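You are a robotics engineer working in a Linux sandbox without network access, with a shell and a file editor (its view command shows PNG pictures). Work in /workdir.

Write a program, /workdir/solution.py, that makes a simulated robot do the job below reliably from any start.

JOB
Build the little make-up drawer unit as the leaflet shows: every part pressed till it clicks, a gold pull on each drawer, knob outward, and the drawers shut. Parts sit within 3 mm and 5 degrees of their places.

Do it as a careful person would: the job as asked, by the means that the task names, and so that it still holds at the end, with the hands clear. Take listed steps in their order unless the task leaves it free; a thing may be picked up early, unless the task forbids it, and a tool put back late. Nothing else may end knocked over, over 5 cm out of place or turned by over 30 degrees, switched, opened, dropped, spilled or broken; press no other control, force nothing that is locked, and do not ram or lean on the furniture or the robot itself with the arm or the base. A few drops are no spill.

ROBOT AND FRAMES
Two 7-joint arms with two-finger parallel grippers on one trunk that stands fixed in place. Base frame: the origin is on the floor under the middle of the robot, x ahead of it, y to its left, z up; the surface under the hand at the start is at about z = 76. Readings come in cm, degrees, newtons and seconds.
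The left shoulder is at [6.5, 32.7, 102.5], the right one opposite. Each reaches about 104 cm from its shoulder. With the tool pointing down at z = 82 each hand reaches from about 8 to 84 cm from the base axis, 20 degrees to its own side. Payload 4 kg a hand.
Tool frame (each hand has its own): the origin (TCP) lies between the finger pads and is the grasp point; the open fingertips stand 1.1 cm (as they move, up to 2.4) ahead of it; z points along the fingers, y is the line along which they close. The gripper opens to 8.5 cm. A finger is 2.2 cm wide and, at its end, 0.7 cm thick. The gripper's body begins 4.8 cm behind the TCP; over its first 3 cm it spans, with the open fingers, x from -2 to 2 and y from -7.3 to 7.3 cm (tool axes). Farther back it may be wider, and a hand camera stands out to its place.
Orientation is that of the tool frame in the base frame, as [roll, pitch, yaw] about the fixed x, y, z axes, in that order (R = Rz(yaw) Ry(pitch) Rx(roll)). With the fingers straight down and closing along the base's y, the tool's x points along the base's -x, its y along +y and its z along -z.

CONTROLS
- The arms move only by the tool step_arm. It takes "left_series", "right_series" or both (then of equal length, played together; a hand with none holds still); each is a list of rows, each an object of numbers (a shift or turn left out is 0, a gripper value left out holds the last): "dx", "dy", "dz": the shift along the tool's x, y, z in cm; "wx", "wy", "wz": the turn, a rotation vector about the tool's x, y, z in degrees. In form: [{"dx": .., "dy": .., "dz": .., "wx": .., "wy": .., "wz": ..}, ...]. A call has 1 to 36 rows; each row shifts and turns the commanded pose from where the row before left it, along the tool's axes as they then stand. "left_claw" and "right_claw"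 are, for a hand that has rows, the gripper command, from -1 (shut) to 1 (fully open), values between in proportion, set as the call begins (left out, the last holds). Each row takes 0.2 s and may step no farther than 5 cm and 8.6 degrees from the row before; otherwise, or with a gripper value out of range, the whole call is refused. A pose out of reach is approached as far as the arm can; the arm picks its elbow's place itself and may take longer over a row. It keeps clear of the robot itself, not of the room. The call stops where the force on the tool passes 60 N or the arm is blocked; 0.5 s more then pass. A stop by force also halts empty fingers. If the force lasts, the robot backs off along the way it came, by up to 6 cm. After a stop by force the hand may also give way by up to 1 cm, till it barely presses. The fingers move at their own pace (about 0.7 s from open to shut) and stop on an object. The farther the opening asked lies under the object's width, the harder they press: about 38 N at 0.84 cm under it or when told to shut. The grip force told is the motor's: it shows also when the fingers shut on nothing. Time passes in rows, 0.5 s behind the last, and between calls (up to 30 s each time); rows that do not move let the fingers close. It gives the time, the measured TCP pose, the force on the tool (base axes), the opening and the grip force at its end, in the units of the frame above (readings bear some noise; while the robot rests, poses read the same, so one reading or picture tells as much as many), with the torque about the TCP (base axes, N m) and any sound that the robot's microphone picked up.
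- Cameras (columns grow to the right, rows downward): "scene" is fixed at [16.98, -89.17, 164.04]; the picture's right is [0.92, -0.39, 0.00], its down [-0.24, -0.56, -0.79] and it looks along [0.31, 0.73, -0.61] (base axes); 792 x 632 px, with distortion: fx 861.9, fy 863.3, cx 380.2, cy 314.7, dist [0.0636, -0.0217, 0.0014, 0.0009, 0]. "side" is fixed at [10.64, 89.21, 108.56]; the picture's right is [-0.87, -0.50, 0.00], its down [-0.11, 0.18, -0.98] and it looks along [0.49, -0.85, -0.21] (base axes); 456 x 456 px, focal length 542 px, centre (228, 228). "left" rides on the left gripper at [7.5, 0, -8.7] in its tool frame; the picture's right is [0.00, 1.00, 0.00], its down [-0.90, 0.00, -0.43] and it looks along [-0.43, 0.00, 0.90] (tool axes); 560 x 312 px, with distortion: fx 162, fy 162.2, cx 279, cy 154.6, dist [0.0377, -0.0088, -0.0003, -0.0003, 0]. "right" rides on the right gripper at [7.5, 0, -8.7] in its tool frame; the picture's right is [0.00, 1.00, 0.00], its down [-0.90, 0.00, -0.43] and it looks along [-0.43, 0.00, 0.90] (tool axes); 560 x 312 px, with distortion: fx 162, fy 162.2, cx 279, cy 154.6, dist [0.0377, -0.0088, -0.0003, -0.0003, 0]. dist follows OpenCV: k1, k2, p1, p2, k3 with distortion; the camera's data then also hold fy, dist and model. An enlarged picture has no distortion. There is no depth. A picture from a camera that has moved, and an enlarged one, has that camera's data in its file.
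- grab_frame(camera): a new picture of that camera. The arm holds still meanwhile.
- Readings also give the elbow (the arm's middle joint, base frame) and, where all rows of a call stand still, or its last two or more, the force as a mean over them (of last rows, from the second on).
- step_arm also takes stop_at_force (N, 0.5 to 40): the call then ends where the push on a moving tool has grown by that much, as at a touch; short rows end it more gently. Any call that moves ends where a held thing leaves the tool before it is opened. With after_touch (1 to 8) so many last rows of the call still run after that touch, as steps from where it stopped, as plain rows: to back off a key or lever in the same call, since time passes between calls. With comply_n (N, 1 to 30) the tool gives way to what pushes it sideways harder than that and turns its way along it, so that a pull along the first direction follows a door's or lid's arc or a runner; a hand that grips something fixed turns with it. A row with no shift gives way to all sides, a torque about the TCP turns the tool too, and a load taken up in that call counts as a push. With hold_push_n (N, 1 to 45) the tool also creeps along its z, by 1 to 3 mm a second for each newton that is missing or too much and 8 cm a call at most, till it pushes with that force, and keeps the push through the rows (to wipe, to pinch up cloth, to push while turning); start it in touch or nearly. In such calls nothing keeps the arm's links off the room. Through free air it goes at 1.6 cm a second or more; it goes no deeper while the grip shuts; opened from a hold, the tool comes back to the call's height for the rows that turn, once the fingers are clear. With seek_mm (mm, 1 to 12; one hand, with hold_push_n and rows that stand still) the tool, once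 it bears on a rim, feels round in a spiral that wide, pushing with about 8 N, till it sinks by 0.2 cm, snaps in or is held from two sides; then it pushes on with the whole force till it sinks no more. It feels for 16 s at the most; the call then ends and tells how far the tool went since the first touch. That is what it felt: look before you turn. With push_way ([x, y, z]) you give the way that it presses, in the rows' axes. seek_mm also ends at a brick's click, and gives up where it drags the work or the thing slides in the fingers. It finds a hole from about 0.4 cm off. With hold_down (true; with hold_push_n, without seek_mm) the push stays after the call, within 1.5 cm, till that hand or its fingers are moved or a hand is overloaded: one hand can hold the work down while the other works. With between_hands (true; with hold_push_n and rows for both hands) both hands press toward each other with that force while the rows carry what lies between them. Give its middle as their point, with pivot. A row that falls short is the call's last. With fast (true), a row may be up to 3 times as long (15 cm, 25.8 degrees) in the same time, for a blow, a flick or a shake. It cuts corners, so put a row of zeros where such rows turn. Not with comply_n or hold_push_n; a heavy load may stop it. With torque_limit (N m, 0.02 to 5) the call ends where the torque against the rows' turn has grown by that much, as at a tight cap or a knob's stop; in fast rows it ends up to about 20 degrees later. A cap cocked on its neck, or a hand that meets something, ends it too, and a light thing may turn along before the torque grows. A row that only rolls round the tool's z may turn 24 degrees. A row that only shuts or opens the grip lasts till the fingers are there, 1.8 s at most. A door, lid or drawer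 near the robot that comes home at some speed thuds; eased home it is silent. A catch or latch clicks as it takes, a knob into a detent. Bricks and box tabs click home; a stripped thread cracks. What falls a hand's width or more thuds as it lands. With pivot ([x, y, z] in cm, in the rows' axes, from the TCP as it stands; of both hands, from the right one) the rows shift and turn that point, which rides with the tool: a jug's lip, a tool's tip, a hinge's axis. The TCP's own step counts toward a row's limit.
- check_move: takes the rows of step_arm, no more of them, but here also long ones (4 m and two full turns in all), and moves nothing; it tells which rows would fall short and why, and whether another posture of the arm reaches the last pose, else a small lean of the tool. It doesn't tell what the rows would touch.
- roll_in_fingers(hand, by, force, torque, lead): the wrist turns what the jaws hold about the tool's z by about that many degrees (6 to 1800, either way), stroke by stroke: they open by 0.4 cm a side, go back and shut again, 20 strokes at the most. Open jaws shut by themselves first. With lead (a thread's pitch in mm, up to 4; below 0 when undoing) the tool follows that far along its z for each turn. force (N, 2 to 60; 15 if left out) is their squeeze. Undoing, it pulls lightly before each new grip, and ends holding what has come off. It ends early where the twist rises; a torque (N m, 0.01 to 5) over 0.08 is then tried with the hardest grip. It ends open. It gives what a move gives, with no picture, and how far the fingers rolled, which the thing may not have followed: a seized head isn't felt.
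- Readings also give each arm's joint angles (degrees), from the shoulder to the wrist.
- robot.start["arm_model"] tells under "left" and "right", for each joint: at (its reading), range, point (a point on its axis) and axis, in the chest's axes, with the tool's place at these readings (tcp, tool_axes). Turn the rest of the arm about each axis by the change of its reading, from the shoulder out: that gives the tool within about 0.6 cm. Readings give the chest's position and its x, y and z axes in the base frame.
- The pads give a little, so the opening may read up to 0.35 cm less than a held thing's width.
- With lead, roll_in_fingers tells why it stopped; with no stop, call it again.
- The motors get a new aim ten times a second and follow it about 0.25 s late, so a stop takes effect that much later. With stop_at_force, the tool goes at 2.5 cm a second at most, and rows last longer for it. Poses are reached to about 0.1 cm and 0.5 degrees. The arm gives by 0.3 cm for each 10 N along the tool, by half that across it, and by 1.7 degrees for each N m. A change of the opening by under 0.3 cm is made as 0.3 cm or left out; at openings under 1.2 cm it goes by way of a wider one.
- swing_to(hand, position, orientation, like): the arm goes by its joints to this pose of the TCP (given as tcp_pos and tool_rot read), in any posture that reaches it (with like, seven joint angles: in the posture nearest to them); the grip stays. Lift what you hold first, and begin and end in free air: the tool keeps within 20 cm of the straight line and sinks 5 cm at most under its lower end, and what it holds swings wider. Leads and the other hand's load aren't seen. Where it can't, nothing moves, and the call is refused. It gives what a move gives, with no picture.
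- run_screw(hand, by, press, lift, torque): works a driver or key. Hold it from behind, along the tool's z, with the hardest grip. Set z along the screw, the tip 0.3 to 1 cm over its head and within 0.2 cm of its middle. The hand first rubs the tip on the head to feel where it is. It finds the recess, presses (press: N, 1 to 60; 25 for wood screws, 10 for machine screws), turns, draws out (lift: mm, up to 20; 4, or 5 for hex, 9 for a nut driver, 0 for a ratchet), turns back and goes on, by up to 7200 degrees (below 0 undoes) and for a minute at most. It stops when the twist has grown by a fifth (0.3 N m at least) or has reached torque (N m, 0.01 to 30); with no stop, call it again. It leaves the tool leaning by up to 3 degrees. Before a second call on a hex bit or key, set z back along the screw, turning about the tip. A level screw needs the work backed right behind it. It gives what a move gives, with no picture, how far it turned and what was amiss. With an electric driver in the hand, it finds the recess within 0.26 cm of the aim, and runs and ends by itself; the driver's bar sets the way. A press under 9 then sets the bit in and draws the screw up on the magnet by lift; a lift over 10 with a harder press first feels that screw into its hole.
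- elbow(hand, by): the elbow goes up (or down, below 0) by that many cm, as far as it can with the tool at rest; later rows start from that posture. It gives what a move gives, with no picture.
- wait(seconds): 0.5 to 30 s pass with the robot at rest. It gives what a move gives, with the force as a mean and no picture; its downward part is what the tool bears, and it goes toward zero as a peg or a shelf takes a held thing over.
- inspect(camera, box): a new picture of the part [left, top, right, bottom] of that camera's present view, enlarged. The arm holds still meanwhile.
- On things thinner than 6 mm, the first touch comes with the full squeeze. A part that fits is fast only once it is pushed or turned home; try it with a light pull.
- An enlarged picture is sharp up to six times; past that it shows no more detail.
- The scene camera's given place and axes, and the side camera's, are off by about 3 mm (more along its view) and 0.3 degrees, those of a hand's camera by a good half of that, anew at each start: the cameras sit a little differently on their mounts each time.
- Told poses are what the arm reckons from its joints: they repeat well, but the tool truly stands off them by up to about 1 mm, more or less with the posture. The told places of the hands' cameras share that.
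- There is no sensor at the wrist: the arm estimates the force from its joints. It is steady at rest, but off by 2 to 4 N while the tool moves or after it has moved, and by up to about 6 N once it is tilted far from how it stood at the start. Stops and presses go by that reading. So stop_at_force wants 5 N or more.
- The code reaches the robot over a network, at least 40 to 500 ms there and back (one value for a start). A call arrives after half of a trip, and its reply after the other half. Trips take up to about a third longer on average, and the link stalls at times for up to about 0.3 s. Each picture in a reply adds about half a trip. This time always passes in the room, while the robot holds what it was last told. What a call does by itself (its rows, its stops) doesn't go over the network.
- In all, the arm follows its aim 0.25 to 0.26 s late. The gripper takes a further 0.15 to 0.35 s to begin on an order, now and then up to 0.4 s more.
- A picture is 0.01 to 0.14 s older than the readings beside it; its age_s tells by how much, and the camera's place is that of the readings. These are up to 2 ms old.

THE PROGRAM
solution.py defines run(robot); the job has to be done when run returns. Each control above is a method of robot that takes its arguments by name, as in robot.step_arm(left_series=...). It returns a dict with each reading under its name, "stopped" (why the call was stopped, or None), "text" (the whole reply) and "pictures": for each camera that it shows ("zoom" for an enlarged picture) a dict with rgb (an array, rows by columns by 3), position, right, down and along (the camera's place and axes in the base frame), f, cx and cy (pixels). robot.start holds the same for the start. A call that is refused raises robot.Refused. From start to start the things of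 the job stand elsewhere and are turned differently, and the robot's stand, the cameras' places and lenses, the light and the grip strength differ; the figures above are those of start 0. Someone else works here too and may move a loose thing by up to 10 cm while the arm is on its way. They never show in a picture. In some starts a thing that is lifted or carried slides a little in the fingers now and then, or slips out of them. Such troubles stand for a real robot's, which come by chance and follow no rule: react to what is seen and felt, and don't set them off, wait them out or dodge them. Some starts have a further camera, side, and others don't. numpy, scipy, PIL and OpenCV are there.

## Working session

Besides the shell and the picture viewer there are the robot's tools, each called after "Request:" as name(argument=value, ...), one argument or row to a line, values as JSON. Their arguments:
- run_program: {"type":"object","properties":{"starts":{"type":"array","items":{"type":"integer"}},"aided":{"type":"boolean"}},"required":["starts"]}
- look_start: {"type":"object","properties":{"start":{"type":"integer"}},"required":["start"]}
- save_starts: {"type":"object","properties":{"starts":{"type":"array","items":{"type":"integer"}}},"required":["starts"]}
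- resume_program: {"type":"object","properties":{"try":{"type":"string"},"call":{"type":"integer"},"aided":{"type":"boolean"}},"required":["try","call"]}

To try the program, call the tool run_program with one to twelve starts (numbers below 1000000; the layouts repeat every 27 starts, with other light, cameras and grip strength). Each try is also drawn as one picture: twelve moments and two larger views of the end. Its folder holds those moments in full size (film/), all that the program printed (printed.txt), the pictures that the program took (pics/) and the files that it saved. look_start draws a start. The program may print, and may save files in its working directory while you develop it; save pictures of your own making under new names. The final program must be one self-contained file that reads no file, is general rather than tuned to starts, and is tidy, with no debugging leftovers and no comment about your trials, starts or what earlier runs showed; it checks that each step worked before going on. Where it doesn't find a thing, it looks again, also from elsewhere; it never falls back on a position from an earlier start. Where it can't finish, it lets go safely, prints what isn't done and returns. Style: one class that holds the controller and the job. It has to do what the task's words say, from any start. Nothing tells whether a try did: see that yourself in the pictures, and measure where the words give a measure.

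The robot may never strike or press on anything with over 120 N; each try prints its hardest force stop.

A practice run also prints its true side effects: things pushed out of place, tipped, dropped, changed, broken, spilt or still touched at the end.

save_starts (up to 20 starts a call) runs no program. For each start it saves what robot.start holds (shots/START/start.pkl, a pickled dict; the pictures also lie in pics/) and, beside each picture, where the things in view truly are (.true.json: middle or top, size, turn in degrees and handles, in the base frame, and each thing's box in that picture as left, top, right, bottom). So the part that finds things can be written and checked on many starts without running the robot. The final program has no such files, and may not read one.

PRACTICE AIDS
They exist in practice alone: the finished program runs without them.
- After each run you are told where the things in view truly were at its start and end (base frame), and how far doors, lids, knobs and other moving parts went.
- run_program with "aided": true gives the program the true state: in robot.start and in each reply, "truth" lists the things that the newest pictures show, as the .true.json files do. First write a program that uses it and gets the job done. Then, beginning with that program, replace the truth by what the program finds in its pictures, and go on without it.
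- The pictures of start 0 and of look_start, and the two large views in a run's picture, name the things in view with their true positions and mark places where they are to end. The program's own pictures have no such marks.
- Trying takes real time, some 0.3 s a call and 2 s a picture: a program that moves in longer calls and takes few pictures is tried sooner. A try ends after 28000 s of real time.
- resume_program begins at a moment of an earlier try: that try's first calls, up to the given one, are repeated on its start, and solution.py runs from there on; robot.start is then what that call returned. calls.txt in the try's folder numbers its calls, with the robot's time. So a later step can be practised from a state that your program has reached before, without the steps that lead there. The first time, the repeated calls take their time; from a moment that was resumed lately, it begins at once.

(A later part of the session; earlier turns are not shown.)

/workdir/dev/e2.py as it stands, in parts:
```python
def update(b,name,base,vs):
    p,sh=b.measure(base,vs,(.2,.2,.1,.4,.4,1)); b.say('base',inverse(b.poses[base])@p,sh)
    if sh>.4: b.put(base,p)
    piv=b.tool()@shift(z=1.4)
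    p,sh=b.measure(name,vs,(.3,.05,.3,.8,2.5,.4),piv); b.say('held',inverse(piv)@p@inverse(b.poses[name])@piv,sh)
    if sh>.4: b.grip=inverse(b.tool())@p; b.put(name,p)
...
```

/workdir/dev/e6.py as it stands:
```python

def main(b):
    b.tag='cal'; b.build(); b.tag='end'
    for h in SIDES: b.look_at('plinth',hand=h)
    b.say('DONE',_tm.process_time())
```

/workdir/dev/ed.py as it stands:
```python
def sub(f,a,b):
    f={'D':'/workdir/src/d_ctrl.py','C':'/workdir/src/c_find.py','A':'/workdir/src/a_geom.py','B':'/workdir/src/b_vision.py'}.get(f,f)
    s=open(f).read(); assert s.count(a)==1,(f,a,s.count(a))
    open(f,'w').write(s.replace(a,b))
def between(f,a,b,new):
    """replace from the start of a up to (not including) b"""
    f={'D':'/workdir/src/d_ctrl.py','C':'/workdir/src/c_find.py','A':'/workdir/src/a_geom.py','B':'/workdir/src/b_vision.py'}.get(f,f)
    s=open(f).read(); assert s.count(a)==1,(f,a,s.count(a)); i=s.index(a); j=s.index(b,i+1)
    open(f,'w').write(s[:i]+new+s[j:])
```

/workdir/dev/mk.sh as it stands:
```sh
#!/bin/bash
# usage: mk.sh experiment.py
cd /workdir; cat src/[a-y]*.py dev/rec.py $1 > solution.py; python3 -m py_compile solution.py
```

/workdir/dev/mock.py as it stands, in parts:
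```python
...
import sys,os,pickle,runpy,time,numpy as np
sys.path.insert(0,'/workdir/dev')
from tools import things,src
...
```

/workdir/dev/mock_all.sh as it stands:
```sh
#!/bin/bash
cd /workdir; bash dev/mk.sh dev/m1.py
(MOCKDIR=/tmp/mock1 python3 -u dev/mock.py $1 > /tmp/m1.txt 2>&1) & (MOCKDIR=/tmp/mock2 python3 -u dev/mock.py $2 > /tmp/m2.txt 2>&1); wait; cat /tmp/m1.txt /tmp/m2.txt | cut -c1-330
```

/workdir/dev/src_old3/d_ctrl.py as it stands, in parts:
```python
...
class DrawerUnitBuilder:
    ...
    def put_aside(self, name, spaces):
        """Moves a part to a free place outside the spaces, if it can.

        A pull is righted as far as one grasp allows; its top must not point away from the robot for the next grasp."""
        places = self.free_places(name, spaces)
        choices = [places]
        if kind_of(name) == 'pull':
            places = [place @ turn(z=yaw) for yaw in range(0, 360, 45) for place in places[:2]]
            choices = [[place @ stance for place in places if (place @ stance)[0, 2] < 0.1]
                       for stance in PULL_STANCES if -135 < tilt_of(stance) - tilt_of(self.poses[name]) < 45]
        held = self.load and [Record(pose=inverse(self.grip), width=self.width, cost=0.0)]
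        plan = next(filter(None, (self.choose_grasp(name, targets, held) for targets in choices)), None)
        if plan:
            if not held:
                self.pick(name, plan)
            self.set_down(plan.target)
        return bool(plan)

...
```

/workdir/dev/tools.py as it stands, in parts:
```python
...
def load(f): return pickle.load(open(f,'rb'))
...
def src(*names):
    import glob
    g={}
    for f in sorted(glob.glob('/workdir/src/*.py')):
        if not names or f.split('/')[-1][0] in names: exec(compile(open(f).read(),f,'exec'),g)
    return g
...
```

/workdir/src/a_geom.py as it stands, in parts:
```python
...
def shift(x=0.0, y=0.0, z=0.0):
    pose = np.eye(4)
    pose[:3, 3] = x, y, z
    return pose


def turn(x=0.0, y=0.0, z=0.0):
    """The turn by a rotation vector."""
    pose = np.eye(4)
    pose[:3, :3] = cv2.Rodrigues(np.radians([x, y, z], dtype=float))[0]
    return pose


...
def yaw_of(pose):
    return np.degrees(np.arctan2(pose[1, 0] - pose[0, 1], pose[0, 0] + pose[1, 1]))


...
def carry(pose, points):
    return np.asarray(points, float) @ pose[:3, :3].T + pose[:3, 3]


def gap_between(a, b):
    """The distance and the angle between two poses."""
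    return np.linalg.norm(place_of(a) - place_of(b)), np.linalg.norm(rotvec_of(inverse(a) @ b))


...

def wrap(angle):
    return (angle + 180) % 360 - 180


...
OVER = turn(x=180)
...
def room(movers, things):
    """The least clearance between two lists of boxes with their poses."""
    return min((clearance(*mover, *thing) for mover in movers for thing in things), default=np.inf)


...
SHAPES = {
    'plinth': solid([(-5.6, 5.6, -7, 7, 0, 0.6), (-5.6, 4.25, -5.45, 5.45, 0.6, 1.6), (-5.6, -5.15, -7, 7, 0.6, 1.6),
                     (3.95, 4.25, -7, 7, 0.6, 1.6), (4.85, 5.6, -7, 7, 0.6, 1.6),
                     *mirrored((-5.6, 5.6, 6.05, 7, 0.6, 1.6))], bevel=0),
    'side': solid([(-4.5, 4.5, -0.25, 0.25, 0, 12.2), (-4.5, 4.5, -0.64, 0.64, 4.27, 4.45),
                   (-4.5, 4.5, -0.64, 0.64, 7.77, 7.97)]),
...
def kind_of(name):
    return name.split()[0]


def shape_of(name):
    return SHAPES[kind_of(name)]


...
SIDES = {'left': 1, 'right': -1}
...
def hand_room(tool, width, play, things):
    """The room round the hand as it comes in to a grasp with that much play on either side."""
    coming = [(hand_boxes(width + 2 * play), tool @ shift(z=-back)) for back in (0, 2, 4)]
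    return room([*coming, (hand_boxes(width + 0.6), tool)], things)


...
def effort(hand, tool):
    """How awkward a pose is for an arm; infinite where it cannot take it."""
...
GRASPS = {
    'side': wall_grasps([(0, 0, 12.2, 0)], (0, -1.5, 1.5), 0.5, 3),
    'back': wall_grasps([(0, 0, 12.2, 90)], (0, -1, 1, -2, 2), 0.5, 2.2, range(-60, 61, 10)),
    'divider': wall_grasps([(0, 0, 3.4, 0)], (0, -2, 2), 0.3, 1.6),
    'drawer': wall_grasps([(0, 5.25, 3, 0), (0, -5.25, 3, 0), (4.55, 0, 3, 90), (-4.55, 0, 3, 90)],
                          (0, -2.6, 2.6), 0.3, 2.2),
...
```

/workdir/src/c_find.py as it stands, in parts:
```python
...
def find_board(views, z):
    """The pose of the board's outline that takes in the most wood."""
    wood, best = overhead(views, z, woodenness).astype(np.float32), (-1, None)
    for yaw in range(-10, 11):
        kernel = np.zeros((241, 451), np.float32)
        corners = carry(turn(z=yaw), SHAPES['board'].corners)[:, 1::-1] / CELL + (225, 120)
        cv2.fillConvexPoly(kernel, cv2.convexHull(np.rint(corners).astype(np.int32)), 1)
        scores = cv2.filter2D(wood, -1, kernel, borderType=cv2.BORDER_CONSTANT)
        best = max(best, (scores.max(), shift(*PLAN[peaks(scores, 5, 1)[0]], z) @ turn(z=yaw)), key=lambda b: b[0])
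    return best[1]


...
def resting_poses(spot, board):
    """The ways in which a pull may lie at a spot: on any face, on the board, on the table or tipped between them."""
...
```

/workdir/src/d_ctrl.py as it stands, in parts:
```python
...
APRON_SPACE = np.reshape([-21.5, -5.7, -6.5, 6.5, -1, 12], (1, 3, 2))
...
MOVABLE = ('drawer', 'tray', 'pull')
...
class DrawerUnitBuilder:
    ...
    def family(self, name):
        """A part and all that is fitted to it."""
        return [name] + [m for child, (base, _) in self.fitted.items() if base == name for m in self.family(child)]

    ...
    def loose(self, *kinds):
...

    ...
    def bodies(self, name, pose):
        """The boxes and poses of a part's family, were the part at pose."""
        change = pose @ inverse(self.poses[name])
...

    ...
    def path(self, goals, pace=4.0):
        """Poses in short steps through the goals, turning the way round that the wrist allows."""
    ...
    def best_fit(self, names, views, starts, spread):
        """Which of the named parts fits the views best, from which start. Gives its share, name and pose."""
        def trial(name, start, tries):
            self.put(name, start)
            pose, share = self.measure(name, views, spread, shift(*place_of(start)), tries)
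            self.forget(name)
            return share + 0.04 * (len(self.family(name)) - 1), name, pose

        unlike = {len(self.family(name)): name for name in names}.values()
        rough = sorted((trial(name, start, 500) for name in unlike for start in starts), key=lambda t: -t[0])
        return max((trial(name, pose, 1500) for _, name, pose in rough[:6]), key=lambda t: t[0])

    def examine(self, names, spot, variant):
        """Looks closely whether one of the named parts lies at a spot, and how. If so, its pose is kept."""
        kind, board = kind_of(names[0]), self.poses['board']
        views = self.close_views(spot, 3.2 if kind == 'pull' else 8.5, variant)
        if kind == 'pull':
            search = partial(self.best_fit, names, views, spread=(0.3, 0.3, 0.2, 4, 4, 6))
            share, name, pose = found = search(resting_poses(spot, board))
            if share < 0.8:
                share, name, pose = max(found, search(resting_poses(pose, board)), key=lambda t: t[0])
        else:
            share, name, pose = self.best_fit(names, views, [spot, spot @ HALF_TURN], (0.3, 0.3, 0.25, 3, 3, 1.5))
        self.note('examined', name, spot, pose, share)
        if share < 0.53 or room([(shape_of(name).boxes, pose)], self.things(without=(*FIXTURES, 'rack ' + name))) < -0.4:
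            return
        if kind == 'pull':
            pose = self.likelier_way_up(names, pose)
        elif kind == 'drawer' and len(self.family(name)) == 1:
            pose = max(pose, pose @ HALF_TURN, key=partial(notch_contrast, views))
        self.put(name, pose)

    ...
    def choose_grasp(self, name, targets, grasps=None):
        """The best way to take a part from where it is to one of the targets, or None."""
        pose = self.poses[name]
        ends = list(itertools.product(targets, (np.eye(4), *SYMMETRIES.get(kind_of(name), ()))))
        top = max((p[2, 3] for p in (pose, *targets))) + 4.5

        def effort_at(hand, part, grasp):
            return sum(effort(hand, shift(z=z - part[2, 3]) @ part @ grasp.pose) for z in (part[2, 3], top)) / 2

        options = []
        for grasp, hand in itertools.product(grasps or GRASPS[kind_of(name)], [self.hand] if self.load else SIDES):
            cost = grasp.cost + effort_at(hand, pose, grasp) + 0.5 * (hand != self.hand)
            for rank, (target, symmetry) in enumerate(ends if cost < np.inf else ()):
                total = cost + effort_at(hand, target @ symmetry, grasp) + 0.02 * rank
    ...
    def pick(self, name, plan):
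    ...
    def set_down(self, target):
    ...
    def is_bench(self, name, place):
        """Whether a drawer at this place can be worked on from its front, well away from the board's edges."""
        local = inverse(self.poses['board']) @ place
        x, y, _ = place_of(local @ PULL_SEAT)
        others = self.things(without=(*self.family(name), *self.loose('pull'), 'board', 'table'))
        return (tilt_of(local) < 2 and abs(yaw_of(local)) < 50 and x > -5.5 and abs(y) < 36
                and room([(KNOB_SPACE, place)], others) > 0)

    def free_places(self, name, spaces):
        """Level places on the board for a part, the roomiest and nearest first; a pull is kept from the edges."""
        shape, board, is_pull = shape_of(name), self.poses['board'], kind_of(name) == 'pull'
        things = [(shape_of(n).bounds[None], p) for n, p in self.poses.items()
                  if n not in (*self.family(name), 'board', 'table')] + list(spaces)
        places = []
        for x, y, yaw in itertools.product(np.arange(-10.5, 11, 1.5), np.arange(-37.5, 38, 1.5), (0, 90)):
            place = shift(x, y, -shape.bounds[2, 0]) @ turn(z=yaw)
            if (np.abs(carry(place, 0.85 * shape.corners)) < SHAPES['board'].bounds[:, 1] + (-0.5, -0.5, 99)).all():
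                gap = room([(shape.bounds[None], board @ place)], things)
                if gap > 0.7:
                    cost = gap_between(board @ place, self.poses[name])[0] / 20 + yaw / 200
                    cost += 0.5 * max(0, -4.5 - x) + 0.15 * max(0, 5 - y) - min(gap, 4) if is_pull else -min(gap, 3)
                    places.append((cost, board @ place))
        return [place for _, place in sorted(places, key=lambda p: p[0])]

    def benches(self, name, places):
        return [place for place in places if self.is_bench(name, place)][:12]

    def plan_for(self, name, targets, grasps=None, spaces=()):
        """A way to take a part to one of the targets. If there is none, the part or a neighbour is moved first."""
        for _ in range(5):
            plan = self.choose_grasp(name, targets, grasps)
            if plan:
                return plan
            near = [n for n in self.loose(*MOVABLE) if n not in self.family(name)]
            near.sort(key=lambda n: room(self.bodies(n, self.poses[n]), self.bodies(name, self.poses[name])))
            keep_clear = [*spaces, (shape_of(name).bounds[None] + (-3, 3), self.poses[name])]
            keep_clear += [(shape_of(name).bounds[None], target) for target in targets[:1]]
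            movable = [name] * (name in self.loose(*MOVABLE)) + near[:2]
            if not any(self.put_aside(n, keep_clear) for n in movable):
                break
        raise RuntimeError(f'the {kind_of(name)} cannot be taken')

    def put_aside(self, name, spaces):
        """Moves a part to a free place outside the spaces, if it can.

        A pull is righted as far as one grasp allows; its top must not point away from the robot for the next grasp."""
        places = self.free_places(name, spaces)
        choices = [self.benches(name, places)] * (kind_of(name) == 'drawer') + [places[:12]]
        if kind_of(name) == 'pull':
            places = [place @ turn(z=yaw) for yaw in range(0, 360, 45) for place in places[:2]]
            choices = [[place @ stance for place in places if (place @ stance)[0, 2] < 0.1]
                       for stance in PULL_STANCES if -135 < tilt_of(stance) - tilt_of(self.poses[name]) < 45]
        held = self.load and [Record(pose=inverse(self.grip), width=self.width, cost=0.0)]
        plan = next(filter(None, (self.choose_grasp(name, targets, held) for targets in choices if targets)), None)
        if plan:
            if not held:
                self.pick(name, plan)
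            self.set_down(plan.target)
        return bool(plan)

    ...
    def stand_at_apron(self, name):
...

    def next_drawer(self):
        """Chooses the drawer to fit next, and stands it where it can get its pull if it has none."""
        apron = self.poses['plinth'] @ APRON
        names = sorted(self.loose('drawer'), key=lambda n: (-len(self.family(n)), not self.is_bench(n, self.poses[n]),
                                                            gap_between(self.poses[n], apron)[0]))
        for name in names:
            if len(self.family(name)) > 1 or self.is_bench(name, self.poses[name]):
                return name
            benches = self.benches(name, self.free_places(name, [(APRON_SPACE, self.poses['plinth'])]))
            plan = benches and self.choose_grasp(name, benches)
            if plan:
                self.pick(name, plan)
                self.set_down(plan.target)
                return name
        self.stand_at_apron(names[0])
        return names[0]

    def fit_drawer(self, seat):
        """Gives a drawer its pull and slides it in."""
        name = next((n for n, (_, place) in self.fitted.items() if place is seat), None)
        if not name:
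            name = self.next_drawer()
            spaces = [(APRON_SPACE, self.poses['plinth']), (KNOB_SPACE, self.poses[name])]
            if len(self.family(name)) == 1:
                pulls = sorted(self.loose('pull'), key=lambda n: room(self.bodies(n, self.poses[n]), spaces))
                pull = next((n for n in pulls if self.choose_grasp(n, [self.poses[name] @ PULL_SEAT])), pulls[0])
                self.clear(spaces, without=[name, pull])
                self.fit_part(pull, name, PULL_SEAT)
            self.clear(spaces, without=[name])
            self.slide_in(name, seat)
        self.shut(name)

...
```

View /workdir/view/a.png

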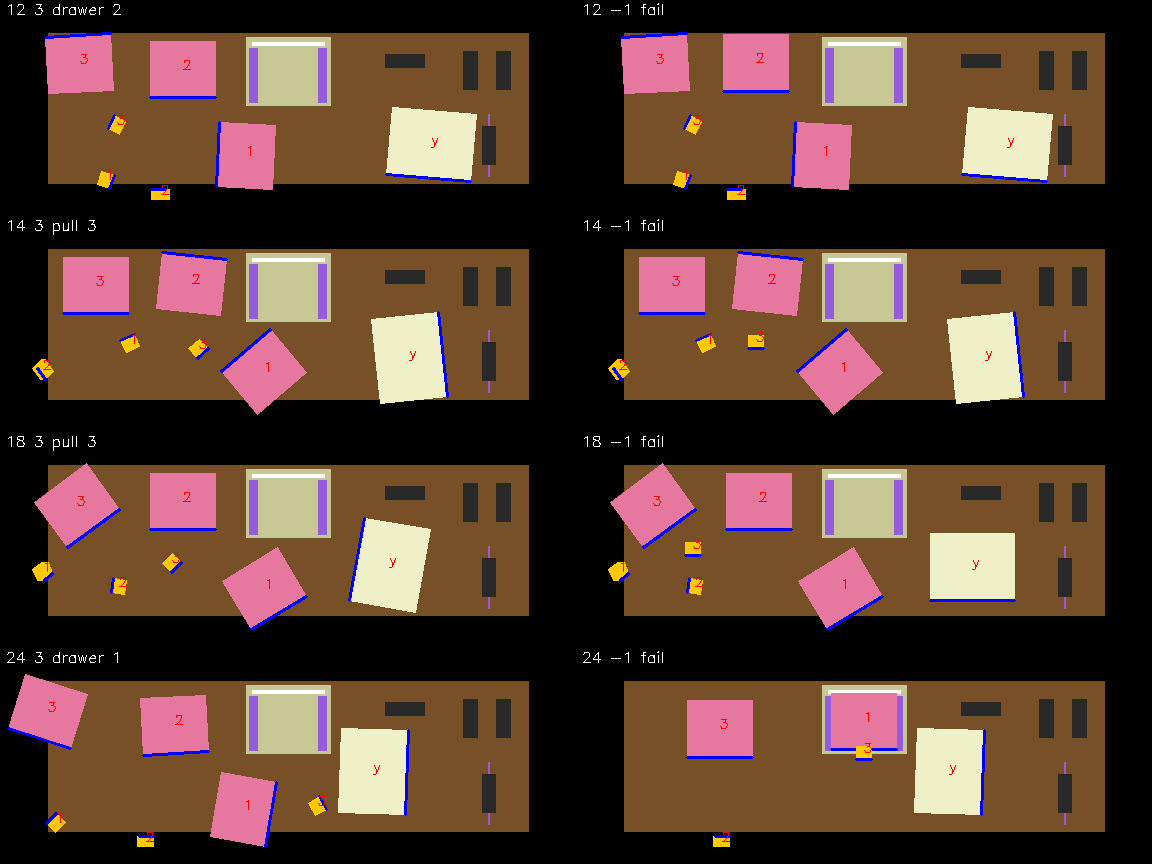

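```bash
cd /workdir/dev && cat > /tmp/p3.py <<'E'
import sys; sys.path.insert(0,'/workdir/dev')
from ed import *
sub('D',"abs(yaw_of(local)) < 50 and x > -5.5 and abs(y) < 36","abs(yaw_of(local)) < 100 and x > -6.2 and abs(y) < 36")
sub('D',"np.arange(-37.5, 38, 1.5), (0, 90)):","np.arange(-37.5, 38, 1.5), (0, 90, -90)):")
sub('D',"/ 20 + yaw / 200","/ 20 + abs(yaw) / 100")
between('D',"    def plan_for(self","    def put_aside(self",'''    def plan_for(self, name, targets, grasps=None, spaces=()):
        """A way to take a part to one of the targets. If there is none, the part or a neighbour is moved first."""
        near = sorted(set(self.loose(*MOVABLE)) - {name},
                      key=lambda n: room(self.bodies(n, self.poses[n]), self.bodies(name, self.poses[name])))
        movers = iter([name, name, *near[:1], name, *near[1:2], name, name])
        while not (plan := self.choose_grasp(name, targets, grasps)):
            keep_clear = [*spaces, (shape_of(name).bounds[None] + (-3, 3), self.poses[name])]
            keep_clear += [(shape_of(name).bounds[None], target) for target in targets[:1]]
            if not any(n in self.loose(*MOVABLE) and self.put_aside(n, keep_clear) for n in movers):
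                raise RuntimeError(f'the {kind_of(name)} cannot be taken')
        return plan

''')
between('D',"    def next_drawer(self","    def fit_drawer(self",'''    def next_drawer(self):
        """Chooses the drawer to fit next, and stands it where it can get its pull if it has none."""
        def rank(name):
            gap = room(self.bodies(name, self.poses[name]), [(APRON_SPACE, self.poses['plinth'])])
            return gap > 0, -len(self.family(name)), not self.is_bench(name, self.poses[name]), gap

        name = min(self.loose('drawer'), key=rank)
        if len(self.family(name)) == 1 and not self.is_bench(name, self.poses[name]):
            places = self.free_places(name, ())
            plan = self.choose_grasp(name, self.benches(name, places))
            if plan:
                self.pick(name, plan)
                self.set_down(plan.target)
            else:
                self.stand_at_apron(name)
        return name

''')
sub('D',"        top = max((p[2, 3] for p in (pose, *targets))) + 4.5\n","        top = max(p[2, 3] for p in (pose, *targets)) + 4.5\n")
sub('D',"for targets in choices if targets)), None)","for targets in choices)), None)")
E
python3 /tmp/p3.py; time bash mock_all.sh "12 14 0 1 2 3 4 5 6 7 8 9 10" "18 24 11 13 15 16 17 19 21 22 23 25 26"
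```

```text
start 12 done 441 14.2
s1r:1.39 s2r:0.42 br:3.72 d1r:0.34 p3l:0.5 d1l:1.03 p1l:0.0 d2l:1.58 d3l:0.18 p2r:6.0 p2l:0.5 d3l:0.28 d3r:1.63 tr:0.77 dr:2.36 
start 14 done 401 11.7
s1r:0.28 s2r:0.19 br:2.03 d1r:0.0 p3r:0.0 d1r:1.71 p1l:0.61 d3l:1.23 d2l:0.81 p2l:2.43 d2l:1.19 tr:0.78 dr:1.56 
start 0 done 421 12.6
s1r:1.39 s2r:0.42 br:3.72 d1l:0.5 p2r:2.74 d1r:1.68 p3l:3.03 d2l:1.58 d3l:0.0 p1l:0.0 d3l:0.28 d3r:1.63 tr:0.63 dr:2.36 
start 1 done 394 10.0
s1r:1.31 s2r:0.28 br:3.03 d1r:0.0 p3r:1.56 d1r:1.71 p2l:0.53 d2l:1.26 d3l:0.0 p1l:0.0 d3l:2.89 tr:2.56 dr:2.13 
start 2 done 422 16.6
s1r:0.82 s2r:0.28 br:8.32 d1r:0.45 p3l:1.46 p2l:3.55 d1l:0.97 p3l:2.66 d2l:0.98 d3l:0.0 p1l:0.0 d3l:1.63 tr:0.87 dr:1.88 
start 3 done 421 16.5
s1r:0.82 s2r:0.28 br:8.32 d2l:0.78 p2l:2.02 p3l:1.98 d2l:0.98 d1l:0.0 p2l:0.05 d1l:1.06 d3l:0.0 p1l:0.0 d3l:1.72 tr:2.34 dr:1.88 
start 4 done 408 9.8
s1r:0.28 s2r:0.01 br:0.78 d1r:0.0 p3l:0.5 d1r:2.71 p2l:0.5 d2l:1.36 d3l:0.0 p1l:0.0 d3l:0.32 d3l:1.6 tl:0.28 dr:2.23 
start 5 done 432 12.3
s1r:1.27 s2r:0.36 br:7.86 d1r:0.28 p2l:0.6 d1r:2.17 d2l:1.11 p1l:0.3 d2l:1.13 d3l:0.15 p3l:2.39 d3l:2.2 tr:5.1 dr:2.54 
start 6 done 431 13.1
s1r:0.28 s2r:0.01 br:0.78 p1l:0.5 p3l:0.05 d2l:1.4 d1l:0.0 p2l:0.0 d1r:1.48 d3l:0.5 p1l:0.0 d3l:0.29 d3l:1.6 tl:0.36 dr:2.23 
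start 7 done 414 9.9
s1r:0.28 s2r:0.01 br:0.78 d1r:0.0 p3l:0.5 d1r:2.72 p2l:0.5 d2l:1.36 d3l:0.0 p1l:0.0 d3l:0.29 d3l:1.6 tl:0.79 dr:2.23 
start 8 done 379 6.8
s1r:0.28 s2r:0.01 br:0.78 d1r:0.02 p1r:0.74 d1l:1.67 p3l:0.16 d2r:1.48 p2l:1.0 d3r:1.48 tr:0.09 dr:1.73 
start 9 done 394 9.1
s1r:0.82 s2r:0.28 br:8.32 p3l:0.7 d2l:0.98 d1l:0.0 p2l:0.36 d1l:1.1 d3l:0.11 p1l:0.0 d3l:1.59 tr:1.01 dr:1.88 
start 10 done 414 14.2
s1r:0.51 s2r:0.28 br:2.58 p3r:0.43 p2l:0.5 d3l:1.24 d2l:0.0 p1l:0.0 d2l:1.83 d1l:0.0 p3l:0.0 d1r:1.47 tr:0.42 dr:1.68 
start 18 done 390 8.5
s1r:0.28 s2r:0.01 br:0.78 d1r:0.0 p3l:0.5 d1r:2.47 p2l:0.93 d2l:1.36 p1l:1.65 d3r:1.48 tr:1.11 dr:1.73 
plan_for:raise RuntimeError(f'the {kind_of(name)} < fit_part:self.pick(name, self.plan_for(name, [sel < fit_drawer:self.fit_part(pull, name, PULL_SEAT) < carry_out:step()
EXC
start 24 done 321 45.1
s1r:0.28 s2r:0.0 br:0.55 d1r:0.0 p3r:0.6 p1l:0.84 d1r:2.49 p3l:0.5 d2l:1.37 d3l:0.0 d3l:0.0 tr:0.5 SETBACK the pull cannot be taken     self.note('SETBACK', trouble) 
posture! left 295 [ 48.  11. -78.]
start 11 done 453 18.9
s1r:0.51 s2r:0.28 br:2.58 p3l:1.54 d2l:1.1 d1l:0.11 p1l:0.0 d1l:1.47 d3l:0.0 p2l:2.01 p2l:6.02 p2l:0.06 d3l:0.29 d3l:1.31 tr:0.82 dr:1.68 
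start 13 done 419 10.1
s1r:0.28 s2r:0.01 br:0.78 p2l:1.23 d2l:1.4 d1l:0.27 p3l:0.0 d1r:1.48 d3l:0.5 p1l:0.0 d3l:0.32 d3l:1.6 tl:0.38 dr:2.23 
start 15 done 434 14.6
s1r:0.51 s2r:0.28 br:2.58 d1l:0.5 p1l:0.0 p3l:0.03 d1r:2.22 p1l:0.5 d2l:1.09 d3l:0.0 p2l:1.91 d3l:0.31 d3l:1.31 tr:0.78 dr:1.68 
start 16 done 420 12.1
s1r:0.28 s2r:0.19 br:2.03 d1r:0.02 tr:0.28 p3l:1.26 d1l:0.97 p2r:2.75 d2r:0.97 d3l:0.58 p1l:0.0 d3l:1.42 tr:0.86 dr:1.56 
start 17 done 414 11.6
s1r:0.28 s2r:0.19 br:2.03 d1r:0.0 p3l:0.57 d1l:1.03 d2l:0.08 p2l:0.02 d2l:1.19 d3l:0.06 p1l:1.39 d3l:1.31 tr:1.07 dr:1.56 
start 19 done 423 13.0
s1r:0.28 s2r:0.27 br:2.2 d1r:0.28 p3l:0.86 p2l:0.02 d1r:2.22 p1l:0.5 d2l:1.03 d3l:0.0 p3l:0.0 d3l:1.64 tr:0.98 dr:1.58 
start 21 done 392 8.0
s1r:1.44 s2r:0.64 br:8.38 p3l:0.5 d2l:1.33 d1l:0.0 p1l:0.12 d1l:1.32 d3l:1.53 p2l:0.0 d3l:2.67 tl:0.72 dr:3.28 
start 22 done 421 13.7
s1r:0.82 s2r:0.28 br:8.32 d1l:0.5 p1l:0.0 p3l:0.74 d1r:2.17 p1l:0.7 d2l:0.98 d3l:0.26 p2l:0.0 d3l:1.64 tr:3.83 dr:1.88 
start 23 done 439 13.1
s1r:0.28 s2r:0.27 br:2.2 d1r:0.23 p2l:1.28 p3r:0.55 d1l:1.47 p1l:0.0 d2l:1.03 d3l:0.0 p2l:0.56 d3l:0.28 d3l:1.15 tr:0.81 dr:1.58 
start 25 done 393 8.3
s1r:0.28 s2r:0.19 br:2.03 d1r:0.03 p3l:0.5 d1l:0.98 p1l:0.0 d2l:0.99 d3l:0.06 p2l:0.68 d3l:1.42 tr:0.87 dr:1.56 
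start 26 done 388 12.4
s1r:1.27 s2r:0.36 br:7.86 p1l:2.17 d3l:1.18 d1l:0.0 p2l:0.0 d1l:1.99 p3l:2.05 p3l:0.01 d2l:1.04 tr:1.64 dr:2.54 
real	3m10.096s
user	5m39.547s
sys	0m4.145s
```

```bash
cd /workdir/dev && cat > /tmp/p4.py <<'E'
import sys; sys.path.insert(0,'/workdir/dev')
from ed import *
between('D',"    def free_places(self","    def benches(self",'''    def free_places(self, name, spaces):
        """Level places for a part, one in each zone of the board, the roomiest and nearest first.

        A pull is best kept from the front edge and to the left of the unit, where the drawers are."""
        shape, board, is_pull = shape_of(name), self.poses['board'], kind_of(name) == 'pull'
        things = [(shape_of(n).bounds[None], p) for n, p in self.poses.items()
                  if n not in (*self.family(name), 'board', 'table')] + list(spaces)
        zones = {}
        for x, y, yaw in itertools.product(np.arange(-10.5, 11, 1.5), np.arange(-37.5, 38, 1.5),
                                           [0] if is_pull else [0, 90, -90]):
            place = shift(x, y, -shape.bounds[2, 0]) @ turn(z=yaw)
            if (np.abs(carry(place, 0.85 * shape.corners)) < SHAPES['board'].bounds[:, 1] + (-0.5, -0.5, 99)).all():
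                gap = room([(shape.bounds[None], board @ place)], things)
                if gap > 0.7:
                    cost = gap_between(board @ place, self.poses[name])[0] / 20 + abs(yaw) / 100 - min(gap, 3 + is_pull)
                    cost += is_pull * (0.4 * max(0, -4.5 - x) + 0.15 * max(0, 5 - y))
                    zones.setdefault((x // 6, y // (15 if is_pull else 4.5), yaw), []).append((cost, board @ place))
        return [place for _, place in sorted((min(zone, key=first_of) for zone in zones.values()), key=first_of)]

''')
sub('D',"for yaw in range(0, 360, 45) for place in places[:2]]","for place in places[:10] for yaw in range(0, 360, 45)]")
sub('A',"def wrap(angle):","def first_of(items):\n    return items[0]\n\n\ndef wrap(angle):")
sub('D',"""        rough = sorted((trial(name, start, 500) for name in unlike for start in starts), key=lambda t: -t[0])
        return max((trial(name, pose, 1500) for _, name, pose in rough[:6]), key=lambda t: t[0])""","""        rough = sorted((trial(name, start, 500) for name in unlike for start in starts), key=first_of)
        return max((trial(name, pose, 1500) for _, name, pose in rough[-6:]), key=first_of)""")
sub('D',"search(resting_poses(pose, board)), key=lambda t: t[0])","search(resting_poses(pose, board)), key=first_of)")
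sub('C',"key=lambda b: b[0])","key=first_of)")
E
python3 /tmp/p4.py; time bash mock_all.sh "24 12" "11 16"; grep -h 'examined pull' ../runs/008_start24/log.txt ../runs/008_start12/log.txt | cut -c1-150
```

```text
plan_for:raise RuntimeError(f'the {kind_of(name)} < fit_part:self.pick(name, self.plan_for(name, [sel < fit_drawer:self.fit_part(pull, name, PULL_SEAT) < carry_out:step()
EXC
start 24 done 313 30.2
s1r:0.28 s2r:0.0 br:0.55 d1r:0.0 p3r:0.6 p1l:0.84 d1r:2.49 p3l:0.5 d2l:1.37 d3l:0.0 d3l:0.0 tl:0.32 SETBACK the pull cannot be taken     self.note('SETBACK', trouble) 
start 12 done 431 10.4
s1r:1.39 s2r:0.42 br:3.72 d1r:0.19 p3l:0.5 d1l:0.99 p1l:0.0 d2l:1.58 d3l:0.08 p2r:5.02 p2l:0.5 d3l:3.01 tl:0.28 dr:2.86 
posture! left 300 [ 48.  11. -78.]
start 11 done 458 15.5
s1r:0.51 s2r:0.28 br:2.58 p3l:1.54 d2l:1.1 d1l:0.04 p1l:0.0 d1r:2.22 d3l:0.5 p2l:1.99 p2l:6.02 p2l:0.06 d3l:0.29 d3l:1.31 tr:0.82 dr:1.68 
start 16 done 421 11.6
s1r:0.28 s2r:0.19 br:2.03 d1r:0.02 tr:0.04 p3l:1.26 d1l:0.97 p2r:2.75 d2r:0.97 d3l:0.59 p1l:0.0 d3l:1.35 tr:0.78 dr:1.56 
real	0m41.312s
user	1m7.173s
sys	0m1.101s
grep: ../runs/008_start24/log.txt: No such file or directory
grep: ../runs/008_start12/log.txt: No such file or directory
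```

```bash
cd /workdir/dev && python3 - <<'E'
from tools import *
g=src(); globals().update({k:v for k,v in g.items() if not k.startswith('__')})
np.set_printoptions(precision=2,suppress=True)
print([t for t in things(24) if 'pull' in t['name']])
name,poses=load('/tmp/fail_24.pkl')[-1]
p=poses['pull 2']; print(p, poses['board'][:3,3])
th=[(shape_of(n).boxes,q) for n,q in poses.items()]
n=0
for gr in GRASPS['pull']:
  for h in SIDES:
    t=p@gr.pose
    if effort(h,t)<np.inf:
        r=hand_room(t,gr.width,0.55,th)
        if r>-0.1: print(h,gr.width,t[:3,2],t[:3,0],round(effort(h,t),1),round(effort(h,shift(z=5)@t),1),round(r,2),gr.cost); n+=1
E
```

```text
[{'name': 'gold drawer pull', 'centre': [45.3, 31.7, 77.7], 'size': [2.4, 2.2, 1.6], 'yaw': 135.0, 'tilt': 0, 'foot_top_z': [76.9, 78.5], 'box': [170, 389, 188, 412]}, {'name': 'gold drawer pull', 'centre': [42.2, 16.7, 77.1], 'size': [2.4, 2.2, 1.6], 'yaw': -82.0, 'tilt': 90, 'foot_top_z': [76.0, 78.1], 'box': [267, 348, 287, 372]}, {'name': 'gold drawer pull', 'centre': [48.1, -11.9, 77.7], 'size': [2.4, 2.2, 1.6], 'yaw': 30.0, 'tilt': 0, 'foot_top_z': [76.9, 78.5], 'box': [347, 261, 362, 276]}]
[[ 0.   -0.   -1.   42.2 ]
 [ 0.14  0.99  0.   16.7 ]
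 [ 0.99 -0.14  0.   77.1 ]
 [ 0.    0.    0.    1.  ]] [56.5 -7.  76.9]
left 2.4 [ 0.   -0.14 -0.99] [-1. -0. -0.] 1.4 1.4 0.04 1.7000000000000002
right 2.4 [ 0.   -0.14 -0.99] [-1. -0. -0.] 0.0 0.1 0.04 1.7000000000000002
left 2.4 [-0.   -0.14 -0.99] [ 1. -0. -0.] 0.4 0.0 0.04 1.7000000000000002
right 2.4 [-0.   -0.14 -0.99] [ 1. -0. -0.] 0.0 0.1 0.04 1.7000000000000002
right 2.4 [ 0.5  -0.12 -0.86] [-0.87 -0.07 -0.5 ] 0.3 0.3 0.03 1.8000000000000003
right 2.4 [ 0.5  -0.12 -0.86] [0.87 0.07 0.5 ] 0.3 0.3 0.03 1.8000000000000003
right 2.4 [ 0.26 -0.13 -0.96] [-0.97 -0.04 -0.26] 0.1 0.1 0.01 1.2000000000000002
right 2.4 [ 0.26 -0.13 -0.96] [-0.97 -0.04 -0.26] 0.1 0.1 0.3 1.8000000000000003
right 2.4 [ 0.26 -0.13 -0.96] [0.97 0.04 0.26] 0.1 0.1 0.01 1.2000000000000002
right 2.4 [ 0.26 -0.13 -0.96] [0.97 0.04 0.26] 0.1 0.1 0.3 1.8000000000000003
left 2.4 [ 0.   -0.14 -0.99] [-1. -0. -0.] 1.4 1.4 -0.01 0.6
right 2.4 [ 0.   -0.14 -0.99] [-1. -0. -0.] 0.0 0.1 -0.01 0.6
left 2.4 [ 0.   -0.14 -0.99] [-1. -0. -0.] 1.4 1.5 0.29 1.2000000000000002
right 2.4 [ 0.   -0.14 -0.99] [-1. -0. -0.] 0.0 0.1 0.29 1.2000000000000002
left 2.4 [ 0.   -0.14 -0.99] [-1. -0. -0.] 1.4 1.5 0.3 1.8000000000000003
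right 2.4 [ 0.   -0.14 -0.99] [-1. -0. -0.] 0.1 0.2 0.3 1.8000000000000003
left 2.4 [-0.   -0.14 -0.99] [ 1. -0. -0.] 0.4 0.0 -0.01 0.6
right 2.4 [-0.   -0.14 -0.99] [ 1. -0. -0.] 0.0 0.1 -0.01 0.6
left 2.4 [-0.   -0.14 -0.99] [ 1. -0. -0.] 0.4 0.0 0.29 1.2000000000000002
right 2.4 [-0.   -0.14 -0.99] [ 1. -0. -0.] 0.0 0.1 0.29 1.2000000000000002
left 2.4 [-0.   -0.14 -0.99] [ 1. -0. -0.] 0.3 0.0 0.3 1.8000000000000003
right 2.4 [-0.   -0.14 -0.99] [ 1. -0. -0.] 0.0 0.1 0.3 1.8000000000000003
right 2.4 [-0.26 -0.13 -0.96] [-0.97  0.04  0.26] 2.2 2.7 0.01 1.2000000000000002
right 2.4 [-0.26 -0.13 -0.96] [-0.97  0.04  0.26] 2.3 2.8 0.3 1.8000000000000003
left 2.4 [-0.26 -0.13 -0.96] [ 0.97 -0.04 -0.26] 0.1 0.1 0.01 1.2000000000000002
right 2.4 [-0.26 -0.13 -0.96] [ 0.97 -0.04 -0.26] 2.0 2.4 0.01 1.2000000000000002
left 2.4 [-0.26 -0.13 -0.96] [ 0.97 -0.04 -0.26] 0.1 0.1 0.3 1.8000000000000003
right 2.4 [-0.26 -0.13 -0.96] [ 0.97 -0.04 -0.26] 2.0 2.6 0.3 1.8000000000000003
left 2.4 [-0.5  -0.12 -0.86] [ 0.87 -0.07 -0.5 ] 0.3 0.3 0.03 1.8000000000000003
left 1.6 [-0.    0.12 -0.99] [-0.   -0.99 -0.12] 0.0 0.0 0.13 1.7000000000000002
right 1.6 [-0.    0.12 -0.99] [0.   0.99 0.12] 0.0 0.0 0.13 1.7000000000000002
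left 1.6 [-0.   -0.14 -0.99] [-0.   -0.99  0.14] 0.3 0.0 0.11 1.7000000000000002
left 1.6 [-0.   -0.14 -0.99] [ 0.    0.99 -0.14] 1.2 0.6 0.11 1.7000000000000002
right 1.6 [-0.   -0.14 -0.99] [ 0.    0.99 -0.14] 0.1 0.2 0.11 1.7000000000000002
```

```bash
cd /workdir/dev && cat > /tmp/p5.py <<'E'
import sys; sys.path.insert(0,'/workdir/dev')
from ed import *
between('D',"PULL_STANCES = ","\nSTIFFNESS","""PULL_STANCES = [np.eye(4), *(shift(z=0.275) @ turn(y=angle) for angle in (90, -90)),
                *(shift(z=0.4) @ turn(x=angle) for angle in (90, -90)), OVER]
""")
E
python3 /tmp/p5.py; time bash mock_all.sh "24 12" "11 16"; export FLIP=1;  bash mock_all.sh "0 4" "9 14"
```

```text
start 24 done 469 21.1
s1r:0.28 s2r:0.0 br:0.55 d1r:0.0 p3r:0.6 p1l:0.84 d1r:2.49 p3l:0.5 d2l:1.37 d3l:0.0 p2l:1.4 p2r:9.36 p2l:0.54 d3l:1.75 tr:0.78 dr:1.32 
start 12 done 431 9.5
s1r:1.39 s2r:0.42 br:3.72 d1r:0.19 p3l:0.5 d1l:0.99 p1l:0.0 d2l:1.58 d3l:0.08 p2r:5.02 p2l:0.5 d3l:3.01 tl:0.28 dr:2.86 
posture! left 300 [ 48.  11. -78.]
start 11 done 458 15.9
s1r:0.51 s2r:0.28 br:2.58 p3l:1.54 d2l:1.1 d1l:0.04 p1l:0.0 d1r:2.22 d3l:0.5 p2l:1.99 p2l:6.02 p2l:0.06 d3l:0.29 d3l:1.31 tr:0.82 dr:1.68 
start 16 done 421 11.1
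s1r:0.28 s2r:0.19 br:2.03 d1r:0.02 tr:0.04 p3l:1.26 d1l:0.97 p2r:2.75 d2r:0.97 d3l:0.59 p1l:0.0 d3l:1.35 tr:0.78 dr:1.56 
posture! left 285 [37. 10. -7.]
start 0 done 565 30.1
s1r:1.39 s2r:0.42 br:3.72 d1l:0.5 p2r:5.63 p2l:2.67 d1r:2.18 p3l:4.98 p3l:0.5 p3l:2.62 d2l:1.58 d3l:0.0 p1l:3.82 p1l:0.51 d3l:0.0 p1l:4.08 p1l:0.0 d3l:3.46 tl:0.28 dr:2.86 
posture! right 153 [  33.   10. -203.]
posture! right 256 [  31.    7. -165.]
start 4 done 533 23.6
s1r:0.28 s2r:0.01 br:0.78 d1r:0.0 p3l:6.53 p3r:3.83 d1r:2.21 p2l:5.31 p2r:2.86 d2r:0.98 d3l:0.5 p1l:3.86 p1l:0.52 p1r:7.3 d3l:0.82 d3l:1.6 tl:0.28 dr:2.23 
posture! left 312 [ 73. 118.   3.]
start 9 done 461 15.4
s1r:0.82 s2r:0.28 br:8.32 p3l:4.24 p3l:2.97 d2l:0.98 d1l:0.0 p2l:3.57 p2r:2.71 d1r:0.97 d3l:0.61 p1l:7.34 p1l:3.26 d3l:1.59 tr:1.01 dr:1.88 
posture! left 360 [  43.   10. -139.]
start 14 done 487 17.4
s1r:0.28 s2r:0.19 br:2.03 d1r:0.0 p2l:3.28 d1r:2.21 p1l:5.83 p1l:3.79 d3l:1.23 d2l:0.37 p3l:3.29 p3l:0.65 p3l:2.05 d2l:1.24 tr:0.78 dr:1.56 
real	0m31.221s
user	0m56.972s
sys	0m1.233s
```

```bash
cd /workdir && bash dev/mk.sh dev/e6.py
```

```text
(no output)
```

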